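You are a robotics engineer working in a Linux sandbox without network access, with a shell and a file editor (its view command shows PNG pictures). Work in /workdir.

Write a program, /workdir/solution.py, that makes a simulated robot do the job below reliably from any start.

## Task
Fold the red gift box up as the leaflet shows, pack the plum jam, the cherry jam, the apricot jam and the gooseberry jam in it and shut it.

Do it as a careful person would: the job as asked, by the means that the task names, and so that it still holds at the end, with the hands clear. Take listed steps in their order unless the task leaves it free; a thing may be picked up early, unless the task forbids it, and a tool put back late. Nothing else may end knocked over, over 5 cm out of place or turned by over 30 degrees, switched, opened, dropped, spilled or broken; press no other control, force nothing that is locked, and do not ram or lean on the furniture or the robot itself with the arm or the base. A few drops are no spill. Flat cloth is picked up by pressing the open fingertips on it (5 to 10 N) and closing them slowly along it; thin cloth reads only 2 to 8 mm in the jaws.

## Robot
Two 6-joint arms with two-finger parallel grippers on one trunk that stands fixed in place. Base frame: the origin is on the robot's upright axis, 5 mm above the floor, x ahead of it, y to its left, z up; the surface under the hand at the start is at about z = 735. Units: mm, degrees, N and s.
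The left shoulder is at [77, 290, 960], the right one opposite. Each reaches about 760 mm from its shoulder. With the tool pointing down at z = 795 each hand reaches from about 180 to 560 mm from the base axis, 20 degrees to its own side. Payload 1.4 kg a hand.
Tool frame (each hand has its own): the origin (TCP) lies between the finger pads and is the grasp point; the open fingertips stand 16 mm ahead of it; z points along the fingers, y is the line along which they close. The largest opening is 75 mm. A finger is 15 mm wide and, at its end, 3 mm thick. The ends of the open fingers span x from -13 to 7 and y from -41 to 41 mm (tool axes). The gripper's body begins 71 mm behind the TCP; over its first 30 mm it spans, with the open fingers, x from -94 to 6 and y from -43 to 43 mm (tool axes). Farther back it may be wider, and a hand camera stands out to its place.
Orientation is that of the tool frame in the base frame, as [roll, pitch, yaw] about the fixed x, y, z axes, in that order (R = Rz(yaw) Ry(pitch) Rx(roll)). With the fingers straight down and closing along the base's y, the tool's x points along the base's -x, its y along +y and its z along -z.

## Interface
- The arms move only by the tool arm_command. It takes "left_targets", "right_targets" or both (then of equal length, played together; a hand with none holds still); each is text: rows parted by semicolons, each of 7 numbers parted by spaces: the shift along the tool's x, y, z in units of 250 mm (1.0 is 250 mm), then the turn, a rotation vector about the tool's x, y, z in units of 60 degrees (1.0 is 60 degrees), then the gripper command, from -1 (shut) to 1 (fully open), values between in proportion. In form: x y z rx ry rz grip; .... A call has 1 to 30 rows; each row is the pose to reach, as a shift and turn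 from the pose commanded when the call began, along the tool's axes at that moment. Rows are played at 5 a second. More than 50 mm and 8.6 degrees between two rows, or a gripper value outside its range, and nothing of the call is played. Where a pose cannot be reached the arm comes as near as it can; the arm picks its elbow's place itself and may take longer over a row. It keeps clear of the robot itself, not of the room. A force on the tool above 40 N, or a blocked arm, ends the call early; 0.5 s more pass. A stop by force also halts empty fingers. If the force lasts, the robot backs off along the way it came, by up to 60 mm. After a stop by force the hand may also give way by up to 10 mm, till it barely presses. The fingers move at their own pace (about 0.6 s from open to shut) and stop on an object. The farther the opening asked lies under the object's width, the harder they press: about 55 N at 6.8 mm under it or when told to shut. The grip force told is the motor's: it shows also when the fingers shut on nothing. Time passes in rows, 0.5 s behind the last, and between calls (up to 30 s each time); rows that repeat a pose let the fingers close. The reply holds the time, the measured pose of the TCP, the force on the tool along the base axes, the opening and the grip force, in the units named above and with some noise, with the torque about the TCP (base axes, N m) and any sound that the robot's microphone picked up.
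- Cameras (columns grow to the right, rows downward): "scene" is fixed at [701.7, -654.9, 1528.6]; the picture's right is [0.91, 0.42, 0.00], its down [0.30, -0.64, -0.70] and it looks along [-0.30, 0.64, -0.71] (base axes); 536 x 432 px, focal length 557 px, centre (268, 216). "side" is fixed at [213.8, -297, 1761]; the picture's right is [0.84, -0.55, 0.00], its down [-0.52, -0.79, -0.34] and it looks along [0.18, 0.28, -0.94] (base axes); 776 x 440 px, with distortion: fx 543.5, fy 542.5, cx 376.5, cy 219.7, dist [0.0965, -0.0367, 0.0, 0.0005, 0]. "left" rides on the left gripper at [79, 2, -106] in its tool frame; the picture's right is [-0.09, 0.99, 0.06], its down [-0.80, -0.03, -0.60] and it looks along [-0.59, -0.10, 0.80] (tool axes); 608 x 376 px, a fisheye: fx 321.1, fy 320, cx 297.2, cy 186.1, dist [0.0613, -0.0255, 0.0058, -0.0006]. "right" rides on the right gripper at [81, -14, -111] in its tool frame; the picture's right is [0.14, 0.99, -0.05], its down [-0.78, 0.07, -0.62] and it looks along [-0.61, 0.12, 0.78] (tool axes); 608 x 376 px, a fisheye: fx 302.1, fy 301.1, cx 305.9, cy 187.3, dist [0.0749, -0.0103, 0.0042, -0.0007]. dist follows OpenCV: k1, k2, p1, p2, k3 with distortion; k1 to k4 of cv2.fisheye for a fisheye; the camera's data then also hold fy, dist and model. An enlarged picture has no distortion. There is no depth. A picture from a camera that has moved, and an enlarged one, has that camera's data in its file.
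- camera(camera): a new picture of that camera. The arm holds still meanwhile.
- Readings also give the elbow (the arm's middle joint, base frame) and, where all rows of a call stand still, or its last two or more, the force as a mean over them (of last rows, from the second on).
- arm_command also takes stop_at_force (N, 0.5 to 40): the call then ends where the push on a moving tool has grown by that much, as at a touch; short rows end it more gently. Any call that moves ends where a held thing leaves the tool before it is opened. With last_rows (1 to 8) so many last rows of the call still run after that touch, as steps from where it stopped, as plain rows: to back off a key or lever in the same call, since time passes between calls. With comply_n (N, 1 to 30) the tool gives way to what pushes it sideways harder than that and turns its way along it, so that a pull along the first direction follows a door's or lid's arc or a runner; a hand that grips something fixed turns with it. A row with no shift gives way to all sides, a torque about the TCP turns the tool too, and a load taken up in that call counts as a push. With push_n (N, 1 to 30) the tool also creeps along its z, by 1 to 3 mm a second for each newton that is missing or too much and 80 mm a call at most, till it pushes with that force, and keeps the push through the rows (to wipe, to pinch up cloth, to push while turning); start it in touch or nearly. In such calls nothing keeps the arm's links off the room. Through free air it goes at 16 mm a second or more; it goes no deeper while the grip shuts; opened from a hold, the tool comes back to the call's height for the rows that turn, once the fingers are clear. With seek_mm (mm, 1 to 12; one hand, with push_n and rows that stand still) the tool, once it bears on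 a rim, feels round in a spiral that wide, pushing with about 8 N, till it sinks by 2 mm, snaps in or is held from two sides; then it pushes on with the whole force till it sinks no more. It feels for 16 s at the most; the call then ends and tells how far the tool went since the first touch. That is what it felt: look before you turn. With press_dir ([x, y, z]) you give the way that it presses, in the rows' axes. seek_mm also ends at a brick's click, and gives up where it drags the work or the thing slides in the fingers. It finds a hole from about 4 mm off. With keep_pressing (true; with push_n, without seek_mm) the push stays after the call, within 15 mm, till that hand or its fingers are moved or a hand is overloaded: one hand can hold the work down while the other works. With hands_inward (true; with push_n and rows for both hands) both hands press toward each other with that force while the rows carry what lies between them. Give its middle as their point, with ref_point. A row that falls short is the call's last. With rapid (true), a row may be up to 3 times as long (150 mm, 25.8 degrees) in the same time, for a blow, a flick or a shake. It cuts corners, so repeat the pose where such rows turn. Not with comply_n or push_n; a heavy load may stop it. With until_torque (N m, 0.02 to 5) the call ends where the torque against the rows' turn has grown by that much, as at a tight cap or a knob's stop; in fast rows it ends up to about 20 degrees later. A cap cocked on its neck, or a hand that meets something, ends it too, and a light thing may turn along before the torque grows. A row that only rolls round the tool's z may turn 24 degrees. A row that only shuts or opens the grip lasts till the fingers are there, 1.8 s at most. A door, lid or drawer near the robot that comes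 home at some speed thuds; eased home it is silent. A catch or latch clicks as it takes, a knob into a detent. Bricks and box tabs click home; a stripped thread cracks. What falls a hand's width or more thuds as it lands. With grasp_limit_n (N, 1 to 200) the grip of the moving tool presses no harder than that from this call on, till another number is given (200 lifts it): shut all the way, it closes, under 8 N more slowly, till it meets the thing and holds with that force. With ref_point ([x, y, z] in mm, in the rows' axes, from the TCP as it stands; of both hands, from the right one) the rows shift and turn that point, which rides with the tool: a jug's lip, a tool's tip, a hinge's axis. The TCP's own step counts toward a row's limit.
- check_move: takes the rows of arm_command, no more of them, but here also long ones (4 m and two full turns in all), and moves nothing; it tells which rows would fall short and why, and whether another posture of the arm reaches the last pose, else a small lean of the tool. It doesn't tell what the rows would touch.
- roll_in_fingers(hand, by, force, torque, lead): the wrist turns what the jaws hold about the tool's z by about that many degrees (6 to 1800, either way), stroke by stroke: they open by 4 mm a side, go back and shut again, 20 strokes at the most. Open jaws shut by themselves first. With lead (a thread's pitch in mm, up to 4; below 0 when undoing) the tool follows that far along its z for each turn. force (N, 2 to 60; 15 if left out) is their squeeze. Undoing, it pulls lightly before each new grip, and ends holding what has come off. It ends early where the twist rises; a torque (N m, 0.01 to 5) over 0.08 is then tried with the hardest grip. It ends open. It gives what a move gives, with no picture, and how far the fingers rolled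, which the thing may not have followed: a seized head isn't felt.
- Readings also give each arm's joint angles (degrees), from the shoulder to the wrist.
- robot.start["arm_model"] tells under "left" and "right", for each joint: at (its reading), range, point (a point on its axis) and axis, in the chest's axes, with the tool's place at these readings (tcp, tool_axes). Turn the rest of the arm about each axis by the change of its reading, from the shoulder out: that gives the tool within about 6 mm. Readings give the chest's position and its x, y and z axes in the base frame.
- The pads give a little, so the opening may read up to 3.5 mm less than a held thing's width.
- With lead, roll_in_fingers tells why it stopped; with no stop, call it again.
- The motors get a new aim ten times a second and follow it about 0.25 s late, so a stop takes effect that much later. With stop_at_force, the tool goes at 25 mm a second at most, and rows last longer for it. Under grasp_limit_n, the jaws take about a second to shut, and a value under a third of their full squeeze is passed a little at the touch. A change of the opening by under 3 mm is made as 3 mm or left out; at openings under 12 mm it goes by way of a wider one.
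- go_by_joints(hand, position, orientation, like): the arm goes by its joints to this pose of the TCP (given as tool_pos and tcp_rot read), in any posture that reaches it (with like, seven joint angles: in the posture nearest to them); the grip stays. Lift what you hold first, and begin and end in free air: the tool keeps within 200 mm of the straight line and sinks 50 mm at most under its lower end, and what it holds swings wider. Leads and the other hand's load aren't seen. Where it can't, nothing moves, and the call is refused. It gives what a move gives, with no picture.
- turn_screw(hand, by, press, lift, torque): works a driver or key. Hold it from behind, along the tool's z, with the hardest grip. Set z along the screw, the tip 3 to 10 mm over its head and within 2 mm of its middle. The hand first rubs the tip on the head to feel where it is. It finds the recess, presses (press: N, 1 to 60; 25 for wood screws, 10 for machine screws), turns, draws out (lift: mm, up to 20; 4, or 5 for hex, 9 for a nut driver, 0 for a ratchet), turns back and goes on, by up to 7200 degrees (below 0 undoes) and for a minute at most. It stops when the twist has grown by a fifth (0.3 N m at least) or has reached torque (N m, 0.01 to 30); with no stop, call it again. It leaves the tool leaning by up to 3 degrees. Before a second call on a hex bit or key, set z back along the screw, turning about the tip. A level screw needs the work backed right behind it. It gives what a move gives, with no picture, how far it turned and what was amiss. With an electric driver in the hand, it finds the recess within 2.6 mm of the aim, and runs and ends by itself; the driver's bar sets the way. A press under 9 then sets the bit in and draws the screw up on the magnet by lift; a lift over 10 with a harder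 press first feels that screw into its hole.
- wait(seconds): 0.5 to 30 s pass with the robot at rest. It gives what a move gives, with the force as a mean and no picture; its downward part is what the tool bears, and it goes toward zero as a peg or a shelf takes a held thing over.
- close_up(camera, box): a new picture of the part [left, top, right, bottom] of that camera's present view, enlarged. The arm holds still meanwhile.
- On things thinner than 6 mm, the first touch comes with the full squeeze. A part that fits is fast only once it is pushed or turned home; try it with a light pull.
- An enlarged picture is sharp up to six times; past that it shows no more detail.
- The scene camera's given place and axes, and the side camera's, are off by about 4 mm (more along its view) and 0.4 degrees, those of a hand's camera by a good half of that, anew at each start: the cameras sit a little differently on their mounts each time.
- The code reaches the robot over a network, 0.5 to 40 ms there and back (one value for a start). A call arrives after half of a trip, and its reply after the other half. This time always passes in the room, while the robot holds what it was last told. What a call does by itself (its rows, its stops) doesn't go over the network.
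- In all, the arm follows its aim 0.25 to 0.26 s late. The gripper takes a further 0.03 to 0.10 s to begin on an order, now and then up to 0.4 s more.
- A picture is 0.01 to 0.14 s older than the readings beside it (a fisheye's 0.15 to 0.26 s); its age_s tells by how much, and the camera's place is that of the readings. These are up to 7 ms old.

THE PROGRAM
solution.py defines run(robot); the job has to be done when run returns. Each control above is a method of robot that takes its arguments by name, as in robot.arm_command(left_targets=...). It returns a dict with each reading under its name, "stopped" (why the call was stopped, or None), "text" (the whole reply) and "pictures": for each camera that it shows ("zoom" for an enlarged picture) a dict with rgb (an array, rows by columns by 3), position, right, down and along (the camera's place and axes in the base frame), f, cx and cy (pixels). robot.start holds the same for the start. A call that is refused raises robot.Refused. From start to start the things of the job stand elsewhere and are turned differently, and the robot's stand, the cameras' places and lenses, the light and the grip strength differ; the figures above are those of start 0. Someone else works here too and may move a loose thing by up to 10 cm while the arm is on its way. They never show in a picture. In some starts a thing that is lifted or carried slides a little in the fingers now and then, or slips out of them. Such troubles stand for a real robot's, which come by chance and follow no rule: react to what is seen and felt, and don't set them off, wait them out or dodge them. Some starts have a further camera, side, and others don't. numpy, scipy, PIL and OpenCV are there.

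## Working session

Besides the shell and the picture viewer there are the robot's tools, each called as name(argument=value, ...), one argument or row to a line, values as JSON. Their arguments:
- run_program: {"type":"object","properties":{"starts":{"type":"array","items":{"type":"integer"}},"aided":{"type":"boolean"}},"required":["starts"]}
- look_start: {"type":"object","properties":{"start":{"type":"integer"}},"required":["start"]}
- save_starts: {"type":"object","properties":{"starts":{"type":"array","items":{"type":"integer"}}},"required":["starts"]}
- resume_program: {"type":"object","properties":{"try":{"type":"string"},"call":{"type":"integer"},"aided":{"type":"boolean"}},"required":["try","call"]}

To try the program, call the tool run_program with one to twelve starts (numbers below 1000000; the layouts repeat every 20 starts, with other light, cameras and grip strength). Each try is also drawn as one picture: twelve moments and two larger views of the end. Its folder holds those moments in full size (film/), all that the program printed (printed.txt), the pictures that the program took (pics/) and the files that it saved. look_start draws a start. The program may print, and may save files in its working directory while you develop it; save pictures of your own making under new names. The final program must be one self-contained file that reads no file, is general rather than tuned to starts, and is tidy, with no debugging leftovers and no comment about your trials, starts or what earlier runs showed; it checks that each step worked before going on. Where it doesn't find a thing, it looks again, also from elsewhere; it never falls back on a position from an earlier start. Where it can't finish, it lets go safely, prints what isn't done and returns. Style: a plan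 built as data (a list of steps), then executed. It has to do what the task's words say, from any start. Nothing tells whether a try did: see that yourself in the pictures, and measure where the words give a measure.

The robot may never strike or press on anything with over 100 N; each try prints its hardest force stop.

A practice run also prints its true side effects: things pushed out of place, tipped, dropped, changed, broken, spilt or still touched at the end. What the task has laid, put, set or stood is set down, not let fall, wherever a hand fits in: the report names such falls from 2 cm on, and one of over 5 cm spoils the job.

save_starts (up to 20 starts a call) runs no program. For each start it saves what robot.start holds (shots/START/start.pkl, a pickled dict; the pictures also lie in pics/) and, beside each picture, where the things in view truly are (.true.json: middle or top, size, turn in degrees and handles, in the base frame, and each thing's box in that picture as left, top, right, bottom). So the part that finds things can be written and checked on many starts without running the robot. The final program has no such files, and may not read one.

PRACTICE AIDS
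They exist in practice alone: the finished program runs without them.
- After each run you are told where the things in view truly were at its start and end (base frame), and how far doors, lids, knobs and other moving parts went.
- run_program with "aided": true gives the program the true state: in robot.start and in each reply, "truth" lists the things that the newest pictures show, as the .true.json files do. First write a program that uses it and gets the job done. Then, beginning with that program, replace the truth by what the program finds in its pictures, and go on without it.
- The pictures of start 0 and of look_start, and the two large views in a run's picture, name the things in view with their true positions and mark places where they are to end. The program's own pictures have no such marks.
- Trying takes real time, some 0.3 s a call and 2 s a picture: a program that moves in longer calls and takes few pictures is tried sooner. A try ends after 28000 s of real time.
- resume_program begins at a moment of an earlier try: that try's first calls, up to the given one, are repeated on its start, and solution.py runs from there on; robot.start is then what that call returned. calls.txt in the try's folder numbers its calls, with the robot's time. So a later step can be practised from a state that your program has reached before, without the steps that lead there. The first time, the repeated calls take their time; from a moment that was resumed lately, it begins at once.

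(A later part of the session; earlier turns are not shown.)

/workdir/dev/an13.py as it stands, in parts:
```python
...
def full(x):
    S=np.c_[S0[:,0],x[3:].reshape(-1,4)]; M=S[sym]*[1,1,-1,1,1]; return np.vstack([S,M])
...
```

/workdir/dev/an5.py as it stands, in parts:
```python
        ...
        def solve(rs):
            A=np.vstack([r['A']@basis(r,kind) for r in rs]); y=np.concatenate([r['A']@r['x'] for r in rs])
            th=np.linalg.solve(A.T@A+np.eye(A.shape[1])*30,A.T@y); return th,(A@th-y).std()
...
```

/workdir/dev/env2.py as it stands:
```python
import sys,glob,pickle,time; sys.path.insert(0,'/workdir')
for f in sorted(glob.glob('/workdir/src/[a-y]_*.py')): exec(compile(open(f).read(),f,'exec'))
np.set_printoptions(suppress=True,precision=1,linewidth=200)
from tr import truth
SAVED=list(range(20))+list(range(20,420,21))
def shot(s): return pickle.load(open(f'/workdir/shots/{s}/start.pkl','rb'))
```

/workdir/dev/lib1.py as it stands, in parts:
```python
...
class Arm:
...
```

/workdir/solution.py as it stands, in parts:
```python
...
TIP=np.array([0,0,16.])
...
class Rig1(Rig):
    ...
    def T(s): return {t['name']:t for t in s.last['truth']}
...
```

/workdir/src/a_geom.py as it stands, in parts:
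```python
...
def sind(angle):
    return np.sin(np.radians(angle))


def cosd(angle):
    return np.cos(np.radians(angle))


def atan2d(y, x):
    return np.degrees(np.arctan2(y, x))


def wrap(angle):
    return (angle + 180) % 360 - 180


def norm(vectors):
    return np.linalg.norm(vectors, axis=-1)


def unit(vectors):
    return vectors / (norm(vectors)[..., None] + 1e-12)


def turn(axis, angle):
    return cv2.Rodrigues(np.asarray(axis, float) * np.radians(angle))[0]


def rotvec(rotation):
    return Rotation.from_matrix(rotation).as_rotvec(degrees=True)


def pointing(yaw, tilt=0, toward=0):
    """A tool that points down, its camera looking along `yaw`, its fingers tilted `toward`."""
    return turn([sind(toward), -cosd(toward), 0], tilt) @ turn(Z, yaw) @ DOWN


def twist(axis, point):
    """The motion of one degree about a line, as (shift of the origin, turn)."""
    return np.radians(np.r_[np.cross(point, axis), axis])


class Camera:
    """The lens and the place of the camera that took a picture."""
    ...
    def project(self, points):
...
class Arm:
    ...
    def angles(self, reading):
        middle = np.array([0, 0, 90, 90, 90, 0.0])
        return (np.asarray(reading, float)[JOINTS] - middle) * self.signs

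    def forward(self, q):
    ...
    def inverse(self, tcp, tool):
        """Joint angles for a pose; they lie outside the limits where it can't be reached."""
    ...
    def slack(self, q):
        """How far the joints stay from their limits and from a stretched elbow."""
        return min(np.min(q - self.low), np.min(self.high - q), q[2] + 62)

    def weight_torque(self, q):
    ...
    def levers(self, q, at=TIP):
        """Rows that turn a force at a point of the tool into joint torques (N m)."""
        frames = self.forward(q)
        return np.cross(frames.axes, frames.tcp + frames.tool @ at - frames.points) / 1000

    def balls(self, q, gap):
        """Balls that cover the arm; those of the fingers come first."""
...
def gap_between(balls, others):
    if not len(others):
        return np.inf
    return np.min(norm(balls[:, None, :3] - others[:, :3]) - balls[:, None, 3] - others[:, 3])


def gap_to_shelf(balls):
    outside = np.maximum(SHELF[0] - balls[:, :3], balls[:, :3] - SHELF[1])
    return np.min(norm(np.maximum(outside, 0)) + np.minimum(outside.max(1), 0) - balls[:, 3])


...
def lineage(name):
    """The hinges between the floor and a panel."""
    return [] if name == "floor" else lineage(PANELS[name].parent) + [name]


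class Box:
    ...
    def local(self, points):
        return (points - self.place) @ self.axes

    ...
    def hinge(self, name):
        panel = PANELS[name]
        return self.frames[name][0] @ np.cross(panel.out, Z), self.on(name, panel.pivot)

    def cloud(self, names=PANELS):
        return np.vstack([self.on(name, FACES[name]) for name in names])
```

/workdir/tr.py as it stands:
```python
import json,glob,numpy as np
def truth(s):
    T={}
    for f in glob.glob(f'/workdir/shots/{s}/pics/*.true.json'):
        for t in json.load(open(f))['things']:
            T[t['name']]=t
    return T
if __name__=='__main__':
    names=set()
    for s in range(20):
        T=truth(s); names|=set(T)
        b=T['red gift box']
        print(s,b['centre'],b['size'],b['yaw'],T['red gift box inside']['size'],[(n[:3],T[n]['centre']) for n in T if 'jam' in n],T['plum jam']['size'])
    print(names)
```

```bash
cd /workdir && cat > src/b_vision.py <<'EOF'
# ---------------------------------------------------------------- seeing

def sample(image, pixels, outside=np.nan, order=1):
    return map_coordinates(image, [pixels[..., 1], pixels[..., 0]], order=order, cval=outside)


class View:
    """One picture, with how much each pixel looks like card and what the robot hides in it."""

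    COARSE = 4

    def __init__(self, source, picture, joints, gaps):
        self.source, self.picture, self.joints, self.gaps = source, picture, dict(joints), dict(gaps)
        self.rgb = cv2.GaussianBlur(picture["rgb"].astype(np.float32), (0, 0), 0.7)
        red, green = self.rgb[..., 0], self.rgb[..., 1]
        self.redness = (red - green) / (red + green + 8)
        self.camera = Camera(picture)
        self.depth = self.card = None
        self.play = np.zeros(6)

    def prepare(self, balls, on_card):
        """Mask what the robot hides, and take the card's colour from the given points."""
        camera = self.camera
        grid = np.stack(np.meshgrid(*(np.arange(0, n + self.COARSE, self.COARSE) for n in camera.size)), -1)
        rays = camera.rays(grid)
        to_balls = balls[:, :3] - camera.place
        along = rays @ to_balls.T
        hit = (norm(to_balls) ** 2 - along**2 < (balls[:, 3] + 7) ** 2) & (along > 0)
        depth = np.where(hit, along - balls[:, 3], 1e4).min(-1)
        walls = (SHELF + [[-4], [4]] - camera.place) / (rays[..., None, :] + 1e-9)
        enter, leave = walls.min(-2).max(-1), walls.max(-2).min(-1)
        depth = np.where((enter < leave) & (enter > 0), np.minimum(enter, depth), depth).astype(np.float32)
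        for hull in self.own_hand:
            cv2.fillConvexPoly(depth, cv2.convexHull(np.round(hull / self.COARSE).astype(np.int32)), 0)
        self.depth = cv2.erode(depth, np.ones((5, 5), np.uint8))
        seen = sample(self.redness, camera.project(on_card))[self.shows(on_card)]
        level = np.median(seen[seen > 0.16]) if np.sum(seen > 0.16) > 10 else 0.3
        self.card = self.redness / level

    def shows(self, points, pixels=None):
        pixels = self.camera.project(points) if pixels is None else pixels
        inside = np.all((pixels > 3) & (pixels < self.camera.size - 4), -1)
        return inside & (sample(self.depth, pixels / self.COARSE, 0, 0) > norm(points - self.camera.place))

    def votes(self, points):
        """1 where the picture shows card at a point, -1 where it shows none, 0 where it can't tell."""
        pixels = self.camera.project(points)
        return np.clip(4 * sample(self.card, pixels, 0) - 2.4, -1, 1) * self.shows(points, pixels)

    def rim(self, points, outward, normal):
        """Rim points moved onto the face that is seen, their pixels, and the outward way there."""
        facing = np.sum((self.camera.place - points) * normal, -1, keepdims=True)
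        points = points + HALF_CARD * np.sign(facing) * normal
        pixels = self.camera.project(points)
        way = unit(self.camera.project(points + np.cross(normal, outward)) - pixels)[..., ::-1] * [1, -1]
        way *= np.sign(np.sum((self.camera.project(points + outward) - pixels) * way, -1, keepdims=True))
        return points, pixels, way

    def silhouette(self, box):
        mask = np.zeros(self.card.shape, np.uint8)
        for name, side in itertools.product(PANELS, (HALF_CARD, -HALF_CARD)):
            pixels = self.camera.project(box.on(name, RIMS[name][0] + side * Z))
            cv2.fillPoly(mask, [np.round(np.clip(pixels, -3000, 3000) * 4).astype(np.int32)], 1, shift=2)
        return mask

    def outline_matches(self, box, names, reach):
        """For the model's outline: panel, point, outward way and pixels to the edge in the picture."""
        panel = np.concatenate([[name] * len(RIMS[name][0]) for name in names])
        parts = [(box.on(name, RIMS[name][0]), RIMS[name][1] @ box.frames[name][0].T,
                  np.tile(box.frames[name][0][:, 2], (len(RIMS[name][0]), 1))) for name in names]
        points, pixels, way = self.rim(*(np.vstack(part) for part in zip(*parts)))
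        scale = self.camera.focal[0] / norm(points - self.camera.place)
        mask = self.silhouette(box)
        keep = self.shows(points, pixels)
        for step in (2 + 3 * scale, 5 + 5 * scale):
            keep &= sample(mask, pixels + step[:, None] * way, 1, 0) == 0
        panel, points, pixels, way, scale = (a[keep] for a in (panel, points, pixels, way, scale))
        span = np.ceil(max(2.5, reach * np.median(np.r_[scale, 1]))) + 4
        steps = np.arange(-span, span + 0.1, 0.5)
        line = pixels[:, None] + steps[:, None] * way[:, None]
        card = sample(self.card, line)
        colour = sample(self.rgb[..., 0] - self.rgb[..., 1], line)
        drop = np.nan_to_num(colour[:, 6:-10] - colour[:, 10:-6])
        inner, outer = card[:, :-16], card[:, 16:]
        strength = np.where((inner > 0.65) & (outer < 0.6) & (inner - outer > 0.4), drop, 0)
        strength *= sample(self.depth, line[:, 8:-8] / self.COARSE, 0, 0) > norm(points - self.camera.place)[:, None]
        best = np.clip(np.argmax(strength / (1 + (steps[8:-8] / span) ** 2), 1), 1, drop.shape[1] - 2)
        before, peak, after = (drop[np.arange(len(best)), best + k] for k in (-1, 0, 1))
        shift = np.clip((after - before) / (4 * np.maximum(2 * peak - before - after, 1e-3)), -0.5, 0.5)
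        found = strength[np.arange(len(best)), best] > 4
        return panel, points, way, np.where(found, steps[8:-8][best] + shift, np.nan), scale

    def rim_support(self, points, outward, normal):
        """How well the picture bears out rims at these points: by an outline or by a cut edge."""
        face, pixels, way = self.rim(points, outward, normal)
        inner, outer = (np.clip(sample(self.card, pixels + k * way, 0), 0, 1) for k in (-3, 3))
        middle = self.camera.project(points)
        width = np.sum((middle - pixels) * way, -1, keepdims=True)
        left, cut, right = (sample(self.card, middle + k * (abs(width) + 3) * way, 0) for k in (-1, 0, 1))
        flank = np.minimum(left, right)
        groove = np.clip(4 * (flank - cut) / np.maximum(flank, 0.7) - 0.2, 0, 1) * (flank > 0.6)
        return np.maximum(np.clip(2 * (inner - outer) - 0.6, 0, 1), groove * (width[..., 0] > 0.3)) * self.shows(face, pixels)


class World:
    """A Gaussian estimate of the box and of the errors of the arms and the cameras."""

    SPREAD = {
        "box": [20, 20, 8, 6],
        "hinges": [0.05] * len(HINGES),
        "scene": [4, 4, 7, 0.4, 0.4, 0.4],
        "side": [4, 4, 7, 0.4, 0.4, 0.4],
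        **{hand: [2, 2, 3, 0.25, 0.25, 0.25] for hand in HANDS},
        **{hand + " offsets": [1, 1, 1, 2.5, 2.5, 2.5] for hand in HANDS},
        **{hand + " sag": [0.001, 0.1, 0.1, 0.5, 0.5, 0.5] for hand in HANDS},
    }
    PLAY = np.array([0.15, 0.1, 0.1, 0.2, 0.2, 0.2])

    def __init__(self, arms, table):
        self.arms = arms
        ends = np.cumsum([len(spread) for spread in self.SPREAD.values()])
        self.slot = {name: np.arange(end - len(self.SPREAD[name]), end) for name, end in zip(self.SPREAD, ends)}
        self.slot.update(zip(HINGES, self.slot["hinges"]))
        self.mean = np.zeros(ends[-1])
        self.mean[2] = table + HALF_CARD
        self.cov = np.diag(np.concatenate(list(self.SPREAD.values())) ** 2.0)

    def __getitem__(self, name):
        return self.mean[self.slot[name]]

    @property
    def box(self):
        return Box(self.mean[:3], self.mean[3], zip(HINGES, self["hinges"]))

    def forget(self, index, value, spread):
        self.cov[index, :] = self.cov[:, index] = 0
        self.cov[index, index] = spread**2
        self.mean[index] = value

    def joint_error(self, hand, q):
        return self[hand + " offsets"] + self[hand + " sag"] * self.arms[hand].weight_torque(q)

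    def place_camera(self, view):
        """Put the view's camera where it truly is; return how each unknown would move it."""
        camera = view.camera = Camera(view.picture)
        joints = np.zeros((6, 6))
        moves = np.zeros((len(self.mean), 6))
        if view.source in HANDS:
            arm, q = self.arms[view.source], view.joints[view.source]
            read, true = arm.forward(q), arm.forward(q + self.joint_error(view.source, q) + view.play)
            change = true.tool @ read.tool.T
            camera.place, camera.axes = true.tcp + change @ (camera.place - read.tcp), change @ camera.axes
            joints = np.array([twist(*line) for line in zip(true.axes, true.points)])
            moves[self.slot[view.source + " offsets"]] = joints
            moves[self.slot[view.source + " sag"]] = joints * arm.weight_torque(q)[:, None]
        mount = self[view.source]
        camera.place = camera.place + camera.axes @ mount[:3]
        camera.axes = camera.axes @ turn(mount[3:], 1)
        moves[self.slot[view.source]] = ([np.r_[axis, NONE] for axis in camera.axes.T]
                                         + [twist(axis, camera.place) for axis in camera.axes.T])
        return moves, joints

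    def prepare(self, view, on_card, others=()):
        balls, view.own_hand = [MAST, *others], []
        for hand, arm in self.arms.items():
            q, gap = view.joints[hand], view.gaps[hand]
            if hand != view.source:
                balls.append(arm.balls(q + self.joint_error(hand, q), gap))
                continue
            frames, finger = arm.forward(q), FINGER_HULL + [0, gap / 2, 0]
            rail = np.array([[x, y, z] for x, z in ((7, -56), (7, -120)) for y in (-55, -25, 0, 25, 55)])
            view.own_hand = [Camera(view.picture).project(hull @ frames.tool.T + frames.tcp)
                             for hull in (finger, finger * [1, -1, 1], rail)]
        self.place_camera(view)
        view.prepare(np.vstack(balls), on_card)

    def locate(self, views, centre, reach, yaws, names=PANELS):
        """Search the table for the place where the box covers most of the red in the views."""
        cell, storey = 5, 12
        shape = Box(NONE, 0, self.box.angles).cloud(names)[::2]
        count = round(reach / cell)
        half = count + int(norm(shape[:, :2]).max() / cell) + 2
        grid = cell * np.stack(np.meshgrid(*[np.arange(-half, half + 1)] * 2, [0], indexing="ij"), -1)[:, :, 0]
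        levels = np.round(shape[:, 2] / storey).astype(int)
        votes = {level: sum(view.votes(grid + [*centre[:2], self.mean[2] + storey * level]) for view in views)
                 for level in set(levels)}
        best = []
        for yaw in yaws:
            cells = np.round(shape @ turn(Z, yaw).T / cell).astype(int) + half - count
            score = sum(votes[level][i:i + 2 * count + 1, j:j + 2 * count + 1]
                        for (i, j, _), level in zip(cells, levels))
            shift = cell * (np.array(np.unravel_index(score.argmax(), score.shape)) - count)
            best.append((score.max() / len(shape), *(centre[:2] + shift), wrap(yaw)))
        score, *pose = max(best)
        for index, value, spread in zip((0, 1, 3), pose, (15, 15, 5)):
            self.forget(index, value, spread)
        return score

    def fit(self, views, names=PANELS, reaches=(16, 10, 6, 3, 2, 2), start=None):
        """Fit the estimate to the card's outline; return the share of the outline that was found."""
        size = len(self.mean)
        prior = np.r_[self.mean, np.zeros(6 * len(views))]
        prior_info = np.diag(np.r_[np.zeros(size), np.tile(self.PLAY, len(views)) ** -2.0])
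        prior_info[:size, :size] = np.linalg.inv(self.cov)
        state = np.concatenate([self.mean if start is None else start] + [view.play for view in views])
        self.mean = state[:size]
        for k, view in enumerate(views):
            view.play = state[size + 6 * k:size + 6 * k + 6]
        for reach in reaches:
            info, pull, box, close = prior_info.copy(), prior_info @ (prior - state), self.box, []
            for k, view in enumerate(views):
                moves = np.zeros((len(state), 6))
                moves[:size], moves[size + 6 * k:size + 6 * k + 6] = (-m for m in self.place_camera(view))
                moves[:3, :3], moves[3] = np.eye(3), twist(Z, box.place)
                moves[self.slot["hinges"]] = [twist(*box.hinge(name)) for name in HINGES]
                panel, points, way, miss, scale = view.outline_matches(box, names, reach)
                view.close = abs(miss) < np.maximum(1.5, 2 * scale)
                close += list(view.close)
                here = view.camera.project(points)
                slope = np.stack([np.sum((view.camera.project(points + e) - here) * way, 1) for e in (X, Y, Z)], 1)
                rows = np.c_[slope, np.cross(points, slope)] @ moves.T
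                for name in HINGES:
                    rows[:, self.slot[name]] *= np.isin(panel, [n for n in names if name in lineage(n)])
                noise = np.hypot(0.5, scale * max(0.4, reach / 4))
                weight = np.nan_to_num(1 / (1 + (miss / noise) ** 2) / (2 * np.hypot(0.4, scale * reach / 6)) ** 2)
                info += rows.T @ (rows * weight[:, None])
                pull += rows.T @ np.nan_to_num(miss * weight)
            state += np.linalg.solve(info, pull)
        self.cov = np.linalg.inv(info)[:size, :size]
        for view in views:
            self.place_camera(view)
        return np.sum(close) / max(len(close), 60)


EOF
cat > dev/viz.py <<'EOF'
def overlay(w,view,box=None,scale=1,dots=True):
    box=box or w.box; im=view.picture['rgb'][...,::-1].copy()
    im=(255*(im/255)**.7).astype(np.uint8)
    if view.depth is not None:
        d=cv2.resize(view.depth,None,fx=4,fy=4,interpolation=cv2.INTER_NEAREST)[2:im.shape[0]+2,2:im.shape[1]+2]; im[d<5e3]=im[d<5e3]*.8+np.array([40,0,0])
    im=cv2.resize(im,None,fx=scale,fy=scale,interpolation=cv2.INTER_AREA)
    for n in PANELS:
        for q in view.camera.project(box.on(n,RIMS[n][0][::2])): cv2.circle(im,tuple(int(v) for v in np.clip(((q+.5)*scale-.5).round(),-1e4,1e4)),0,(0,255,255),-1)
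    return im
def sheet(ims,cols,name='/workdir/m.png',W=None):
    if W: ims=[cv2.resize(i,(W,int(i.shape[0]*W/i.shape[1])),interpolation=cv2.INTER_AREA) for i in ims]
    H=max(i.shape[0] for i in ims); W=max(i.shape[1] for i in ims); M=np.zeros(((len(ims)+cols-1)//cols*H,cols*W,3),np.uint8)
    for k,i in enumerate(ims): r,c=divmod(k,cols); M[r*H:r*H+i.shape[0],c*W:c*W+i.shape[1]]=i
    cv2.imwrite(name,M)
EOF
echo "exec(open('/workdir/dev/viz.py').read())" >> dev/env2.py
cat > dev/an15.py <<'EOF'
exec(open('/workdir/dev/env2.py').read())
ims=[]
for s in SAVED:
    st=shot(s); arms={h:Arm(h,st) for h in HANDS}; w=World(arms,740); t0=time.time()
    jo={h:arms[h].angles(st[h+'_joint angles']) for h in HANDS}; gp={h:75 for h in HANDS}
    vs=[View(c,st['pictures'][c],jo,gp) for c in sys.argv[1:]]
    tab=np.array([[x,y,740] for x in range(150,560,10) for y in range(-450,350,10)])
    for v in vs: w.prepare(v,tab)
    sc=w.locate(vs,np.array([350,0]),250,range(-180,180,5)); b=truth(s)['red gift box']; T=np.r_[b['centre'],b['yaw']-180]; e0=wrap(w['box']-T)
    for v in vs: w.prepare(v,w.box.cloud())
    sh=w.fit(vs); e=wrap(w['box']-T)
    if sh<.8 or abs(e).max()>12: print(s,'%.2f'%sc,e0,e,'%.2f'%sh,[len(v.close) for v in vs],'%.1fs'%(time.time()-t0)); ims.append(overlay(w,vs[0]))
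sheet(ims[:6],3,W=450)
EOF
python3 dev/an15.py scene
```

```text
314 0.76 [12.   4.   6.5 -1. ] [ 2.2  2.5  0.6 -0. ] 0.76 [329] 0.2s
```

```bash
cd /workdir && cat > src/c_motion.py <<'EOF'
# ---------------------------------------------------------------- moving

class Trouble(Exception):
    """A step didn't go as planned."""


class Aim(namedtuple("Aim", "point tool gap finger force", defaults=(0, 0, NONE))):
    """Where a fingertip (finger -1 or 1; 0 is between both) is to be, and how hard it pushes."""

    @property
    def offset(self):
        return TIP + Y * self.finger * self.gap / 2

    @property
    def tcp(self):
        return self.point - self.tool @ self.offset

    def but(self, **changes):
        return self._replace(**changes)

    def by(self, finger):
        return self.but(finger=finger, point=self.tcp + self.tool @ self.but(finger=finger).offset)

    def shifted(self, shift):
        return self.but(point=self.point + shift, force=NONE)

    def backed(self, distance):
        return self.shifted(-distance * self.tool[:, 2])

    def steps_to(self, end, stride):
        start = self.by(end.finger)
        spin = rotvec(end.tool @ start.tool.T)
        count = max(norm(end.point - start.point) / stride, norm(spin) / min(stride, 6),
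                    norm(end.force - start.force) / 5, 1)
        return [Aim(start.point + f * (end.point - start.point), turn(spin, f) @ start.tool,
                    start.gap + f * (end.gap - start.gap), end.finger, start.force + f * (end.force - start.force))
                for f in np.linspace(0, 1, int(np.ceil(count)) + 1)[1:]]


class Hand:
    """What one hand was last told."""

    def __init__(self, arm, start):
        self.told = arm.angles(start[arm.hand + "_joint angles"])
        frames = arm.forward(self.told)
        self.aim = Aim(frames.tcp + frames.tool @ TIP, frames.tool, OPEN)
        self.drift = np.zeros(6)
        self.trim = np.zeros(6)
        self.known = False


class Rig:
    """The robot, moved in true coordinates with its errors, friction and softness made up for."""

    def __init__(self, robot):
        self.robot, self.reading = robot, dict(robot.start)
        self.fixed = {name: picture for name, picture in robot.start["pictures"].items() if name not in HANDS}
        self.arms = {hand: Arm(hand, robot.start) for hand in HANDS}
        self.hands = {hand: Hand(self.arms[hand], robot.start) for hand in HANDS}
        self.world = World(self.arms, table=739)
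        self.obstacles = np.zeros((0, 4))

    def call(self, control, **arguments):
        reply = getattr(self.robot, control)(**arguments)
        self.reading.update(reply)
        return reply

    def wait(self, seconds):
        self.call("wait", seconds=seconds)

    def joints(self, hand):
        return self.arms[hand].angles(self.reading[hand + "_joint angles"])

    def gap(self, hand):
        return max(0.0, float(self.reading[hand + "_finger_gap"]))

    def where(self, hand, finger=0):
        q = self.joints(hand)
        frames = self.arms[hand].forward(q + self.world.joint_error(hand, q))
        return Aim(frames.tcp + frames.tool @ TIP, frames.tool, self.gap(hand)).by(finger)

    def solve(self, hand, aim):
        q = self.arms[hand].inverse(aim.tcp, aim.tool)
        return q - self.world.joint_error(hand, q)

    def balls(self, hand, q, gap):
        return self.arms[hand].balls(q + self.world.joint_error(hand, q), gap)

    def room_at(self, hand, q, gap, other=None):
        """The least spare room of a posture; a degree short of a joint's limit counts as 2 mm."""
        mate = HANDS[hand == "left"]
        mate_q, mate_gap = (self.joints(mate), self.gap(mate)) if other is None else (self.solve(mate, other), other.gap)
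        as_read, true = self.arms[hand].balls(q, gap), self.balls(hand, q, gap)
        body = true[2 * len(FINGER_BALLS):]
        return min(2 * self.arms[hand].slack(q) - 4, gap_to_shelf(as_read) - 16, gap_to_shelf(true) - 6,
                   gap_between(as_read, self.arms[mate].balls(mate_q, mate_gap)) - 10, gap_between(as_read, MAST),
                   gap_between(true, self.obstacles), np.min(body[:, 2] - body[:, 3]) - self.world.mean[2])

    def room(self, hand, aims, other=None):
        least = np.inf
        for aim in aims:
            q = self.solve(hand, aim)
            postures = [q, q + self.give(hand, q, aim)] if aim.force.any() else [q]
            least = min([least] + [self.room_at(hand, posture, aim.gap, other) for posture in postures])
            if least < -15:
                break
        return least

    def give(self, hand, q, aim):
        """How far the joints have to be told beyond a posture for the hand to push as aimed."""
        return np.degrees(self.arms[hand].levers(q, aim.offset) @ aim.force / STIFFNESS)

    def play(self, hand, postures, **options):
        """Run the arm through (joint angles, opening) pairs, a row each unless they lie too far apart."""
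        arm, state, rows = self.arms[hand], self.hands[hand], []
        last = state.told
        for q, gap in postures:
            q = np.clip(q, arm.low + 0.5, arm.high - 0.5)
            a, b = arm.forward(last), arm.forward(q)
            count = int(max(norm(b.tcp - a.tcp) / 35, norm(rotvec(b.tool @ a.tool.T)) / 7.5, abs(q - last).max() / 9))
            rows += [(between, gap) for between in np.linspace(last, q, count + 2)[1:]]
            last = q
        for first in range(0, len(rows), 30):
            origin, text = arm.forward(state.told), []
            for q, gap in rows[first:first + 30]:
                frames = arm.forward(q)
                row = np.r_[(frames.tcp - origin.tcp) @ origin.tool / 250, rotvec(origin.tool.T @ frames.tool) / 60,
                            np.clip(2 * gap / OPEN - 1, -1, 1)]
                text.append(" ".join(f"{value:.6f}" for value in row))
            reply = self.call("arm_command", **{hand + "_targets": "; ".join(text)}, **options)
            state.told = q
            if reply["stopped"] or "out of reach" in reply["text"]:
                state.told, state.aim, state.known = self.joints(hand), self.where(hand), False
                state.trim = np.zeros(6)
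                raise Trouble(f"the {hand} arm stopped: {reply['stopped'] or 'out of reach'}")

    def posture(self, hand, aim, before):
        """What to tell the joints for an aim, and where they should then be."""
        state, q = self.hands[hand], self.solve(hand, aim)
        state.drift = np.clip(state.drift + (q - before) / 0.15, -1, 1)
        return q + FRICTION_LAG * state.drift + self.give(hand, q, aim) + state.trim, q

    def move(self, hand, *aims, stride=15, rest=1, jaws=None, **options):
        """Go straight through the aims; `jaws` is an opening to ask for in place of theirs."""
        state, rows = self.hands[hand], []
        q = self.solve(hand, state.aim)
        for aim in aims:
            for step in state.aim.steps_to(aim, stride):
                told, q = self.posture(hand, step, q)
                rows.append((told, step.gap if jaws is None else jaws))
            state.aim = aim
        self.play(hand, rows + rows[-1:] * rest, **options)

    def settle(self, hand, **options):
        """Take out what friction has left of the last move."""
        state = self.hands[hand]
        state.drift = np.zeros(6)
        told, _ = self.posture(hand, state.aim, self.joints(hand))
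        self.play(hand, [(told, options.pop("jaws", state.aim.gap))] * 2, **options)

    def shove(self, hand, *aims, stride=6, most=6, **options):
        """Follow the aims against a load of up to `most`, leaning in as far as the hand falls behind."""
        state = self.hands[hand]
        limit = np.degrees(most * np.array([0.45, 0.45, 0.4, 0.27, 0.2, 0.06]) / STIFFNESS)
        for aim in aims:
            for step in state.aim.steps_to(aim, stride):
                self.move(hand, step, stride=2 * stride, rest=0, **options)
                behind = self.solve(hand, step) - self.joints(hand)
                state.trim = np.clip(state.trim + 0.6 * behind, -limit, limit)

    def relax(self, hand, **options):
        """Stop pushing and stay where the hand is."""
        state = self.hands[hand]
        state.trim, state.drift = np.zeros(6), np.zeros(6)
        state.aim = self.where(hand, state.aim.finger).by(0).but(gap=state.aim.gap)
        self.move(hand, state.aim, **options)

    def free_way(self, hand, postures, gap):
        """The least spare room along a way through postures, the card included."""
        card = np.c_[self.world.box.cloud(), np.full(sum(map(len, FACES.values())), 6)]
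        way = np.vstack([np.linspace(a, b, int(abs(a - b).max() / 8) + 3)[1:] for a, b in zip(postures, postures[1:])])
        return min(min(self.room_at(hand, q, gap), gap_between(self.balls(hand, q, gap), card)) for q in way[:-1])

    def travel(self, hand, aim, **options):
        """Go through free air to an aim, by a detour if the direct way is blocked."""
        state = self.hands[hand]
        if not state.known:
            self.regain(hand)
        start, end, gap = self.solve(hand, state.aim), self.solve(hand, aim), max(aim.gap, state.aim.gap)
        lifts = [np.array([side, -lift, lift / 4, 0, 0, 0]) for side in (0, -15 * self.arms[hand].signs[0])
                 for lift in (8, 16, 28)]
        ways = [[start, end]] + [[start, start + lift, end + lift, end] for lift in lifts]
        ways += [[start, start + lift, self.solve(hand, self.parked(hand)), end + lift, end] for lift in lifts[:2]]
        rated = []
        for way in ways:
            rated.append((self.free_way(hand, way, gap), way))
            if rated[-1][0] > 6:
                break
        room, way = max(rated, key=lambda pair: pair[0])
        if room < -6:
            raise Trouble(f"no free way for the {hand} arm")
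        jaws = options.pop("jaws", aim.gap)
        state.aim = aim
        told, _ = self.posture(hand, aim, way[-2])
        self.play(hand, [(q, jaws) for q in way[1:-1] + [told] * 2], **options)

    def regain(self, hand):
        """Make the commanded pose known again by giving one outright."""
        state, arm = self.hands[hand], self.arms[hand]
        state.told = np.clip(self.joints(hand), arm.low + 3, arm.high - 3)
        frames = arm.forward(state.told)
        angles = Rotation.from_matrix(frames.tool).as_euler("xyz", degrees=True)
        self.call("go_by_joints", hand=hand, position=frames.tcp.tolist(), orientation=angles.tolist())
        state.aim, state.known = self.where(hand), True

    def parked(self, hand):
        side = self.arms[hand].signs[0]
        return Aim(np.array([300, 440 * side, 950.0]), pointing(25 * side, 10, 25 * side))

    def park(self, *hands):
        for hand in hands:
            if norm(self.hands[hand].aim.point - self.parked(hand).point) > 1 or not self.hands[hand].known:
                self.travel(hand, self.parked(hand))

    def bearing(self, hand, point):
        reach = point - self.arms[hand].foot
        return atan2d(reach[1], reach[0])

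    def snap(self, source, around=None):
        """A new view; of a fixed camera, the part that holds the given points."""
        if around is None:
            picture = self.call("camera", camera=source)["pictures"][source]
        else:
            camera = Camera(self.fixed[source])
            pixels = camera.project(around)
            half = np.max(np.ptp(pixels, axis=0) / camera.size) * camera.size / 2 + 28
            middle = np.clip((pixels.min(0) + pixels.max(0)) / 2, 20, camera.size - 20)
            part = np.clip([middle - half, middle + half], 0, camera.size).ravel()
            picture = self.call("close_up", camera=source, box=[int(edge) for edge in part])["pictures"]["zoom"]
        return View(source, picture, {hand: self.joints(hand) for hand in HANDS}, {hand: self.gap(hand) for hand in HANDS})

    def peer(self, hand, target, yaw, tilt, toward, height):
        """Take a hand camera's picture of a target; the angles count from the arm's own bearing."""
        bearing = self.bearing(hand, target)
        for lean, share in itertools.product((0, 10, 20, 30), (1, 0.7, 0.3)):
            tool = (turn([sind(bearing), -cosd(bearing), 0], lean)
                    @ pointing(bearing + share * yaw, tilt, bearing + share * toward))
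            aim = Aim(target - tool @ [-25, 0, height], tool)
            if self.room(hand, [aim]) > 5:
                self.travel(hand, aim)
                self.wait(1)
                return self.snap(hand)
        raise Trouble(f"the {hand} camera can't be brought into view")


EOF
cat > dev/harness.py <<'EOF'
# ---- dev harness
import pickle,time,os
np.set_printoptions(suppress=True,precision=1,linewidth=200)
TN={'front':'front wall','top':'wall top','inner':'inner wall','back':'back wall','lid':'lid','flap':'lid flap','left wing':'left lid wing','right wing':'right lid wing'}
AB={n:(''.join(w[0] for w in n.split()).upper() if ' ' in n else n) for n in HINGES}
class Spy:
    def __init__(s,robot,n=0):
        s.r=robot; s.start=robot.start; s.Refused=robot.Refused; s.n=n; s.T={}; s.note(robot.start); s.k=0
    def note(s,r):
        for t in r.get('truth',[]): s.T[t['name']]=t
    def __getattr__(s,k):
        f=getattr(s.r,k)
        def g(**kw):
            s.n+=1; r=f(**kw); s.note(r)
            if 'out of reach' in r['text']: print([l for l in r['text'].split('\n') if 'reach' in l][0][-110:])
            for l in r['text'].split('\n'):
                if 'sound' in l or 'click' in l or 'thud' in l: print('  ~',l[:80])
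            return r
        return g
    def box(s):
        b=s.T['red gift box']
        return Box(b['centre'],wrap(b['yaw']-180),{n:s.T.get('red gift box '+TN.get(n,n),{'now':0})['now'] for n in HINGES})
def plain(o):
    if isinstance(o,Aim): return ('Aim',tuple(o))
    if isinstance(o,dict): return {k:plain(v) for k,v in o.items()}
    return o
def unplain(o):
    if isinstance(o,tuple) and len(o)==2 and isinstance(o[0],str) and o[0]=='Aim': return Aim(*o[1])
    if isinstance(o,dict): return {k:unplain(v) for k,v in o.items()}
    return o
def checkpoint(g,name):
    d={k:v for k,v in g.__dict__.items() if k not in('robot','arms','hands','world','views')}
    d['reading']={k:v for k,v in d['reading'].items() if k not in('pictures','truth')}
    pickle.dump(dict(n=g.robot.n,g=plain(d),hands={h:plain(v.__dict__) for h,v in g.hands.items()},mean=g.world.mean,cov=g.world.cov,T=g.robot.T),open(f'ck{g.robot.n}.pkl','wb')); print(f'[ck {g.robot.n} {name}]')
def restore(cls,robot,path):
    if not path: return cls(Spy(robot))
    d=pickle.load(open('/workdir/runs/%s/ck%d.pkl'%path,'rb')); g=cls(Spy(robot,d['n'])); g.__dict__.update(unplain(d['g'])); g.robot.T={**d['T'],**g.robot.T}
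    for h in HANDS: g.hands[h].__dict__.update(unplain(d['hands'][h]))
    g.world.mean,g.world.cov=d['mean'].copy(),d['cov']; return g
def show(g,tag,h=None,end='\n'):
    s=g.robot
    if not s.T: return
    b=s.box(); old=s.__dict__.get('old',{}); tl=s.T['red gift box']['tilt']
    new={'box':'%d,%d,%d'%(b.place[0],b.place[1],b.yaw)+(' tilt%d'%tl if tl else ''),**{AB[n]:'%d'%round(v) for n,v in b.angles.items()}}; s.old=new
    t=' '.join(f'{k}={v}' for k,v in new.items() if old.get(k,'0')!=v)
    if h: a=g.where(h,g.hands[h].aim.finger); t+=' %s(%d,%d,%d g%d)'%(h[0],*b.local(a.point).round(),round(a.gap))
    print(tag,t,end=end)
def cheat(g,names=HINGES,pose=True):
    b=g.robot.box(); w=g.world
    if pose:
        for i,v in((0,b.place[0]),(1,b.place[1]),(3,b.yaw)): w.forget(i,v+g.__dict__.get('bias',np.zeros(4))[i],1)
    for n in names: w.forget(w.slot[n],b.angles[n],.5)
def shoot(g,src,around=None):
    v=g.snap(src,around); cv2.imwrite('s%02d.png'%g.robot.k,v.picture['rgb'][...,::-1]); g.robot.k+=1
def dumpviews(vs,name,**kw):
    pickle.dump(dict(views=[(v.source,v.picture,v.joints,v.gaps) for v in vs],**kw),open(name+'.pkl','wb'))
EOF
cat > dev/x1.py <<'EOF'
def run(robot):
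    g=restore(Rig,robot,None); w=g.world; t0=time.time()
    g.park(*HANDS)
    vs=[g.snap(c) for c in g.fixed]
    tab=np.array([[x,y,740] for x in range(150,560,10) for y in range(-450,350,10)])
    for v in vs: w.prepare(v,tab)
    w.locate(vs,np.array([350,0]),250,range(-180,180,5)); b=w.box
    vs=[g.snap(c,b.cloud()) for c in g.fixed]
    for h in HANDS:
        v0=20 if h=='left' else -90
        for dv,*p in((0,0,15,0,230),(0,80,25,70,190),(40,35,40,0,170),(-30,-35,5,0,150),(0,-80,25,-70,190),(-40,-60,25,60,200),(30,60,25,-60,200),(0,100,10,0,160),(0,-100,10,0,160),(40,0,0,0,140)):
            try: vs.append(g.peer(h,b.at(0,v0+dv,0),*p))
            except Trouble as e: print(e)
        g.park(h)
    dumpviews(vs,'cal',start={k:v for k,v in robot.start.items()}); print(time.time()-t0)
EOF
cat > mk.sh <<'EOF'
if [ -z "$1" ]; then cat src/*.py > solution.py; else cat src/[a-y]_*.py dev/harness.py dev/$1.py > solution.py; fi
python3 -m py_compile solution.py
EOF
sh mk.sh x1
```

```text
(no output)
```

run_program(
  starts=[16,14,9],
  aided=true,
)

```text
start 16: the program crashed; ended at 43 s after 33 calls; force stops 0; side effects: none; picture: runs/025_start16/film.png
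truly, at the start (base frame, mm): red gift box middle [386.0, -31.0, 736.0], turned 179.0 degrees; plum jam middle [597.0, -182.0, 763.0], turned 37.0 degrees; red gift box inside top [386.0, -33.0, 738.0], turned 179.0 degrees; cherry jam middle [645.0, -10.0, 763.0], turned -122.0 degrees; apricot jam middle [617.0, -100.0, 763.0], turned 0.0 degrees; gooseberry jam middle [566.0, -290.0, 763.0], turned -155.0 degrees; red gift box right front ear middle [272.0, 74.0, 736.0], turned to -0.0 degrees (shut 90.0, open 0.0); red gift box lid middle [381.0, -230.0, 736.0], turned to 0.0 degrees (shut 90.0, open 0.0); red gift box right side middle [269.0, -28.0, 736.0], turned to 0.0 degrees (shut 90.0, open 0.0); red gift box back wall middle [384.0, -133.0, 736.0], turned to -0.0 degrees (shut 90.0, open 0.0); red gift box left lid wing middle [488.0, -236.0, 736.0], turned to 0.0 degrees (shut 90.0, open 0.0); red gift box lid flap middle [379.0, -323.0, 736.0], turned to 0.0 degrees (shut 90.0, open 0.0); red gift box right lid wing middle [275.0, -231.0, 736.0], turned to 0.0 degrees (shut 90.0, open 0.0); red gift box front wall middle [389.0, 71.0, 736.0], turned to -0.0 degrees (shut 90.0, open 0.0); red gift box wall top middle [390.0, 100.0, 736.0], turned to -0.0 degrees (shut 90.0, open 0.0); red gift box left back ear middle [501.0, -136.0, 736.0], turned to 0.0 degrees (shut 90.0, open 0.0)
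truly, at the end (base frame, mm): red gift box middle [386.0, -31.0, 736.0], turned 179.0 degrees; plum jam middle [597.0, -182.0, 763.0], turned 37.0 degrees; red gift box inside top [386.0, -33.0, 738.0], turned 179.0 degrees; cherry jam middle [645.0, -10.0, 763.0], turned -122.0 degrees; apricot jam middle [617.0, -100.0, 763.0], turned 0.0 degrees; gooseberry jam middle [566.0, -290.0, 763.0], turned -155.0 degrees; red gift box right side middle [269.0, -28.0, 736.0], turned to 0.0 degrees (shut 90.0, open 0.0); red gift box front wall middle [389.0, 71.0, 736.0], turned to -0.0 degrees (shut 90.0, open 0.0); red gift box right front ear middle [272.0, 74.0, 736.0], turned to -0.0 degrees (shut 90.0, open 0.0); red gift box wall top middle [390.0, 100.0, 736.0], turned to -0.0 degrees (shut 90.0, open 0.0); red gift box back wall middle [384.0, -133.0, 736.0], turned to -0.0 degrees (shut 90.0, open 0.0); red gift box inner wall middle [390.0, 128.0, 736.0], turned to -0.0 degrees (shut 90.0, open 0.0); red gift box right back ear middle [267.0, -130.0, 736.0], turned to 0.0 degrees (shut 90.0, open 0.0); red gift box left side middle [504.0, -34.0, 736.0], turned to 0.0 degrees (shut 90.0, open 0.0); red gift box left front ear middle [506.0, 68.0, 736.0], turned to -0.0 degrees (shut 90.0, open 0.0); red gift box left back ear middle [501.0, -136.0, 736.0], turned to 0.0 degrees (shut 90.0, open 0.0)
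truly, parts that move: red gift box right front ear turns from 90 (shut) to 0 (open) degrees: -0 at the start, -0 to -0 on the way, -0 at the end; red gift box lid turns from 90 (shut) to 0 (open) degrees: 0 at the start, 0 to 0 on the way, 0 at the end; red gift box right side turns from 90 (shut) to 0 (open) degrees: 0 at the start, 0 to 0 on the way, 0 at the end; red gift box back wall turns from 90 (shut) to 0 (open) degrees: -0 at the start, -0 to -0 on the way, -0 at the end; red gift box left lid wing turns from 90 (shut) to 0 (open) degrees: 0 at the start, 0 to 0 on the way, 0 at the end; red gift box lid flap turns from 90 (shut) to 0 (open) degrees: 0 at the start, 0 to 0 on the way, 0 at the end; red gift box right lid wing turns from 90 (shut) to 0 (open) degrees: 0 at the start, 0 to 0 on the way, 0 at the end; red gift box front wall turns from 90 (shut) to 0 (open) degrees: -0 at the start, -0 to -0 on the way, -0 at the end
Traceback (most recent call last):
  File "solution.py", line 870, in run
    try: vs.append(g.peer(h,b.at(0,v0+dv,0),*p))
                   ~~~~~~^^^^^^^^^^^^^^^^^^^^^^
  File "solution.py", line 797, in peer
    self.travel(hand, aim)
    ~~~~~~~~~~~^^^^^^^^^^^
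  File "solution.py", line 752, in travel
    self.play(hand, [(q, jaws) for q in way[1:-1] + [told] * 2], **options)
    ~~~~~~~~~^^^^^^^^^^^^^^^^^^^^^^^^^^^^^^^^^^^^^^^^^^^^^^^^^^^^^^^^^^^^^^
  File "solution.py", line 677, in play
    reply = self.call("arm_command", **{hand + "_targets": "; ".join(text)}, **options)
  File "solution.py", line 611, in call
    reply = getattr(self.robot, control)(**arguments)
  File "solution.py", line 816, in g
    s.n+=1; r=f(**kw); s.note(r)
              ~^^^^^^
Refused: row 1 steps farther than a row can; nothing moved

start 14: the program crashed; ended at 40 s after 30 calls; force stops 0; side effects: none; picture: runs/025_start14/film.png
truly, at the start (base frame, mm): red gift box middle [258.0, 101.0, 735.0], turned 176.0 degrees; plum jam middle [521.0, 6.0, 763.0], turned 99.0 degrees; red gift box inside top [257.0, 100.0, 737.0], turned 176.0 degrees; cherry jam middle [492.0, 224.0, 763.0], turned 63.0 degrees; apricot jam middle [514.0, 139.0, 763.0], turned -86.0 degrees; gooseberry jam middle [504.0, 81.0, 763.0], turned -111.0 degrees; red gift box inner wall middle [269.0, 260.0, 735.0], turned to -0.0 degrees (shut 90.0, open 0.0); red gift box wall top middle [267.0, 232.0, 735.0], turned to -0.0 degrees (shut 90.0, open 0.0); red gift box front wall middle [265.0, 203.0, 735.0], turned to -0.0 degrees (shut 90.0, open 0.0); red gift box lid middle [243.0, -98.0, 735.0], turned to 0.0 degrees (shut 90.0, open 0.0); red gift box left front ear middle [382.0, 195.0, 735.0], turned to -0.0 degrees (shut 90.0, open 0.0); red gift box back wall middle [250.0, -1.0, 735.0], turned to -0.0 degrees (shut 90.0, open 0.0); red gift box left lid wing middle [349.0, -108.0, 735.0], turned to 0.0 degrees (shut 90.0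, open 0.0); red gift box left back ear middle [367.0, -9.0, 735.0], turned to 0.0 degrees (shut 90.0, open 0.0); red gift box right lid wing middle [137.0, -93.0, 735.0], turned to 0.0 degrees (shut 90.0, open 0.0); red gift box lid flap middle [237.0, -190.0, 735.0], turned to 0.0 degrees (shut 90.0, open 0.0)
truly, at the end (base frame, mm): red gift box middle [258.0, 101.0, 735.0], turned 176.0 degrees; plum jam middle [521.0, 6.0, 763.0], turned 99.0 degrees; red gift box inside top [257.0, 100.0, 737.0], turned 176.0 degrees; cherry jam middle [492.0, 224.0, 763.0], turned 63.0 degrees; apricot jam middle [514.0, 139.0, 763.0], turned -86.0 degrees; gooseberry jam middle [504.0, 81.0, 763.0], turned -111.0 degrees; red gift box front wall middle [265.0, 203.0, 735.0], turned to -0.0 degrees (shut 90.0, open 0.0); red gift box right side middle [141.0, 110.0, 735.0], turned to 0.0 degrees (shut 90.0, open 0.0); red gift box wall top middle [267.0, 232.0, 735.0], turned to -0.0 degrees (shut 90.0, open 0.0); red gift box right front ear middle [148.0, 212.0, 735.0], turned to -0.0 degrees (shut 90.0, open 0.0); red gift box inner wall middle [269.0, 260.0, 735.0], turned to -0.0 degrees (shut 90.0, open 0.0); red gift box back wall middle [250.0, -1.0, 735.0], turned to -0.0 degrees (shut 90.0, open 0.0); red gift box left side middle [374.0, 93.0, 735.0], turned to 0.0 degrees (shut 90.0, open 0.0); red gift box left front ear middle [382.0, 195.0, 735.0], turned to -0.0 degrees (shut 90.0, open 0.0); red gift box left back ear middle [367.0, -9.0, 735.0], turned to 0.0 degrees (shut 90.0, open 0.0); red gift box lid middle [243.0, -98.0, 735.0], turned to 0.0 degrees (shut 90.0, open 0.0)
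truly, parts that move: red gift box inner wall turns from 90 (shut) to 0 (open) degrees: -0 at the start, -0 to -0 on the way, -0 at the end; red gift box wall top turns from 90 (shut) to 0 (open) degrees: -0 at the start, -0 to -0 on the way, -0 at the end; red gift box front wall turns from 90 (shut) to 0 (open) degrees: -0 at the start, -0 to -0 on the way, -0 at the end; red gift box lid turns from 90 (shut) to 0 (open) degrees: 0 at the start, 0 to 0 on the way, 0 at the end; red gift box left front ear turns from 90 (shut) to 0 (open) degrees: -0 at the start, -0 to -0 on the way, -0 at the end; red gift box back wall turns from 90 (shut) to 0 (open) degrees: -0 at the start, -0 to -0 on the way, -0 at the end; red gift box left lid wing turns from 90 (shut) to 0 (open) degrees: 0 at the start, 0 to 0 on the way, 0 at the end; red gift box left back ear turns from 90 (shut) to 0 (open) degrees: 0 at the start, 0 to 0 on the way, 0 at the end
the left camera can't be brought into view
Traceback (most recent call last):
  File "solution.py", line 870, in run
    try: vs.append(g.peer(h,b.at(0,v0+dv,0),*p))
                   ~~~~~~^^^^^^^^^^^^^^^^^^^^^^
  File "solution.py", line 797, in peer
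    self.travel(hand, aim)
    ~~~~~~~~~~~^^^^^^^^^^^
  File "solution.py", line 752, in travel
    self.play(hand, [(q, jaws) for q in way[1:-1] + [told] * 2], **options)
    ~~~~~~~~~^^^^^^^^^^^^^^^^^^^^^^^^^^^^^^^^^^^^^^^^^^^^^^^^^^^^^^^^^^^^^^
  File "solution.py", line 677, in play
    reply = self.call("arm_command", **{hand + "_targets": "; ".join(text)}, **options)
  File "solution.py", line 611, in call
    reply = getattr(self.robot, control)(**arguments)
  File "solution.py", line 816, in g
    s.n+=1; r=f(**kw); s.note(r)
              ~^^^^^^
Refused: row 1 steps farther than a row can; nothing moved

start 9: the program crashed; ended at 42 s after 33 calls; force stops 0; side effects: none; picture: runs/025_start9/film.png
truly, at the start (base frame, mm): red gift box middle [355.0, -14.0, 748.0], turned 133.0 degrees; plum jam middle [538.0, -191.0, 776.0], turned -179.0 degrees; red gift box inside top [353.0, -16.0, 749.0], turned 133.0 degrees; cherry jam middle [535.0, -124.0, 776.0], turned 28.0 degrees; apricot jam middle [494.0, -259.0, 776.0], turned -74.0 degrees; gooseberry jam middle [559.0, -54.0, 776.0], turned -47.0 degrees; red gift box left lid wing middle [281.0, -231.0, 748.0], turned to 0.0 degrees (shut 90.0, open 0.0); red gift box left back ear middle [361.0, -169.0, 748.0], turned to 0.0 degrees (shut 90.0, open 0.0); red gift box lid middle [210.0, -151.0, 748.0], turned to -0.0 degrees (shut 90.0, open 0.0); red gift box right side middle [274.0, 71.0, 748.0], turned to 0.0 degrees (shut 90.0, open 0.0); red gift box right back ear middle [200.0, 1.0, 748.0], turned to 0.0 degrees (shut 90.0, open 0.0); red gift box back wall middle [280.0, -85.0, 748.0], turned to -0.0 degrees (shut 90.0, open 0.0); red gift box lid flap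 middle [142.0, -215.0, 748.0], turned to 0.0 degrees (shut 90.0, open 0.0); red gift box left side middle [435.0, -100.0, 748.0], turned to -0.0 degrees (shut 90.0, open 0.0); red gift box right front ear middle [349.0, 141.0, 748.0], turned to -0.0 degrees (shut 90.0, open 0.0); red gift box front wall middle [429.0, 56.0, 748.0], turned to -0.0 degrees (shut 90.0, open 0.0)
truly, at the end (base frame, mm): red gift box middle [355.0, -14.0, 748.0], turned 133.0 degrees; plum jam middle [538.0, -191.0, 776.0], turned -179.0 degrees; red gift box inside top [353.0, -16.0, 749.0], turned 133.0 degrees; cherry jam middle [535.0, -124.0, 776.0], turned 28.0 degrees; apricot jam middle [494.0, -259.0, 776.0], turned -74.0 degrees; gooseberry jam middle [559.0, -54.0, 776.0], turned -47.0 degrees; red gift box right side middle [274.0, 71.0, 748.0], turned to 0.0 degrees (shut 90.0, open 0.0); red gift box back wall middle [280.0, -85.0, 748.0], turned to -0.0 degrees (shut 90.0, open 0.0); red gift box front wall middle [429.0, 56.0, 748.0], turned to -0.0 degrees (shut 90.0, open 0.0); red gift box right back ear middle [200.0, 1.0, 748.0], turned to 0.0 degrees (shut 90.0, open 0.0); red gift box right front ear middle [349.0, 141.0, 748.0], turned to -0.0 degrees (shut 90.0, open 0.0); red gift box wall top middle [450.0, 76.0, 748.0], turned to -0.0 degrees (shut 90.0, open 0.0); red gift box left side middle [435.0, -100.0, 748.0], turned to -0.0 degrees (shut 90.0, open 0.0); red gift box inner wall middle [471.0, 95.0, 748.0], turned to -0.0 degrees (shut 90.0, open 0.0); red gift box left back ear middle [361.0, -169.0, 748.0], turned to 0.0 degrees (shut 90.0, open 0.0); red gift box left front ear middle [510.0, -29.0, 748.0], turned to -0.0 degrees (shut 90.0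, open 0.0)
truly, parts that move: red gift box left lid wing turns from 90 (shut) to 0 (open) degrees: 0 at the start, 0 to 0 on the way, 0 at the end; red gift box left back ear turns from 90 (shut) to 0 (open) degrees: 0 at the start, 0 to 0 on the way, 0 at the end; red gift box lid turns from 90 (shut) to 0 (open) degrees: -0 at the start, -0 to -0 on the way, -0 at the end; red gift box right side turns from 90 (shut) to 0 (open) degrees: 0 at the start, 0 to 0 on the way, 0 at the end; red gift box right back ear turns from 90 (shut) to 0 (open) degrees: 0 at the start, 0 to 0 on the way, 0 at the end; red gift box back wall turns from 90 (shut) to 0 (open) degrees: -0 at the start, -0 to -0 on the way, -0 at the end; red gift box lid flap turns from 90 (shut) to 0 (open) degrees: 0 at the start, 0 to 0 on the way, 0 at the end; red gift box left side turns from 90 (shut) to 0 (open) degrees: -0 at the start, -0 to -0 on the way, -0 at the end
Traceback (most recent call last):
  File "solution.py", line 870, in run
    try: vs.append(g.peer(h,b.at(0,v0+dv,0),*p))
                   ~~~~~~^^^^^^^^^^^^^^^^^^^^^^
  File "solution.py", line 797, in peer
    self.travel(hand, aim)
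    ~~~~~~~~~~~^^^^^^^^^^^
  File "solution.py", line 752, in travel
    self.play(hand, [(q, jaws) for q in way[1:-1] + [told] * 2], **options)
    ~~~~~~~~~^^^^^^^^^^^^^^^^^^^^^^^^^^^^^^^^^^^^^^^^^^^^^^^^^^^^^^^^^^^^^^
  File "solution.py", line 677, in play
    reply = self.call("arm_command", **{hand + "_targets": "; ".join(text)}, **options)
  File "solution.py", line 611, in call
    reply = getattr(self.robot, control)(**arguments)
  File "solution.py", line 816, in g
    s.n+=1; r=f(**kw); s.note(r)
              ~^^^^^^
Refused: row 1 steps farther than a row can; nothing moved
```

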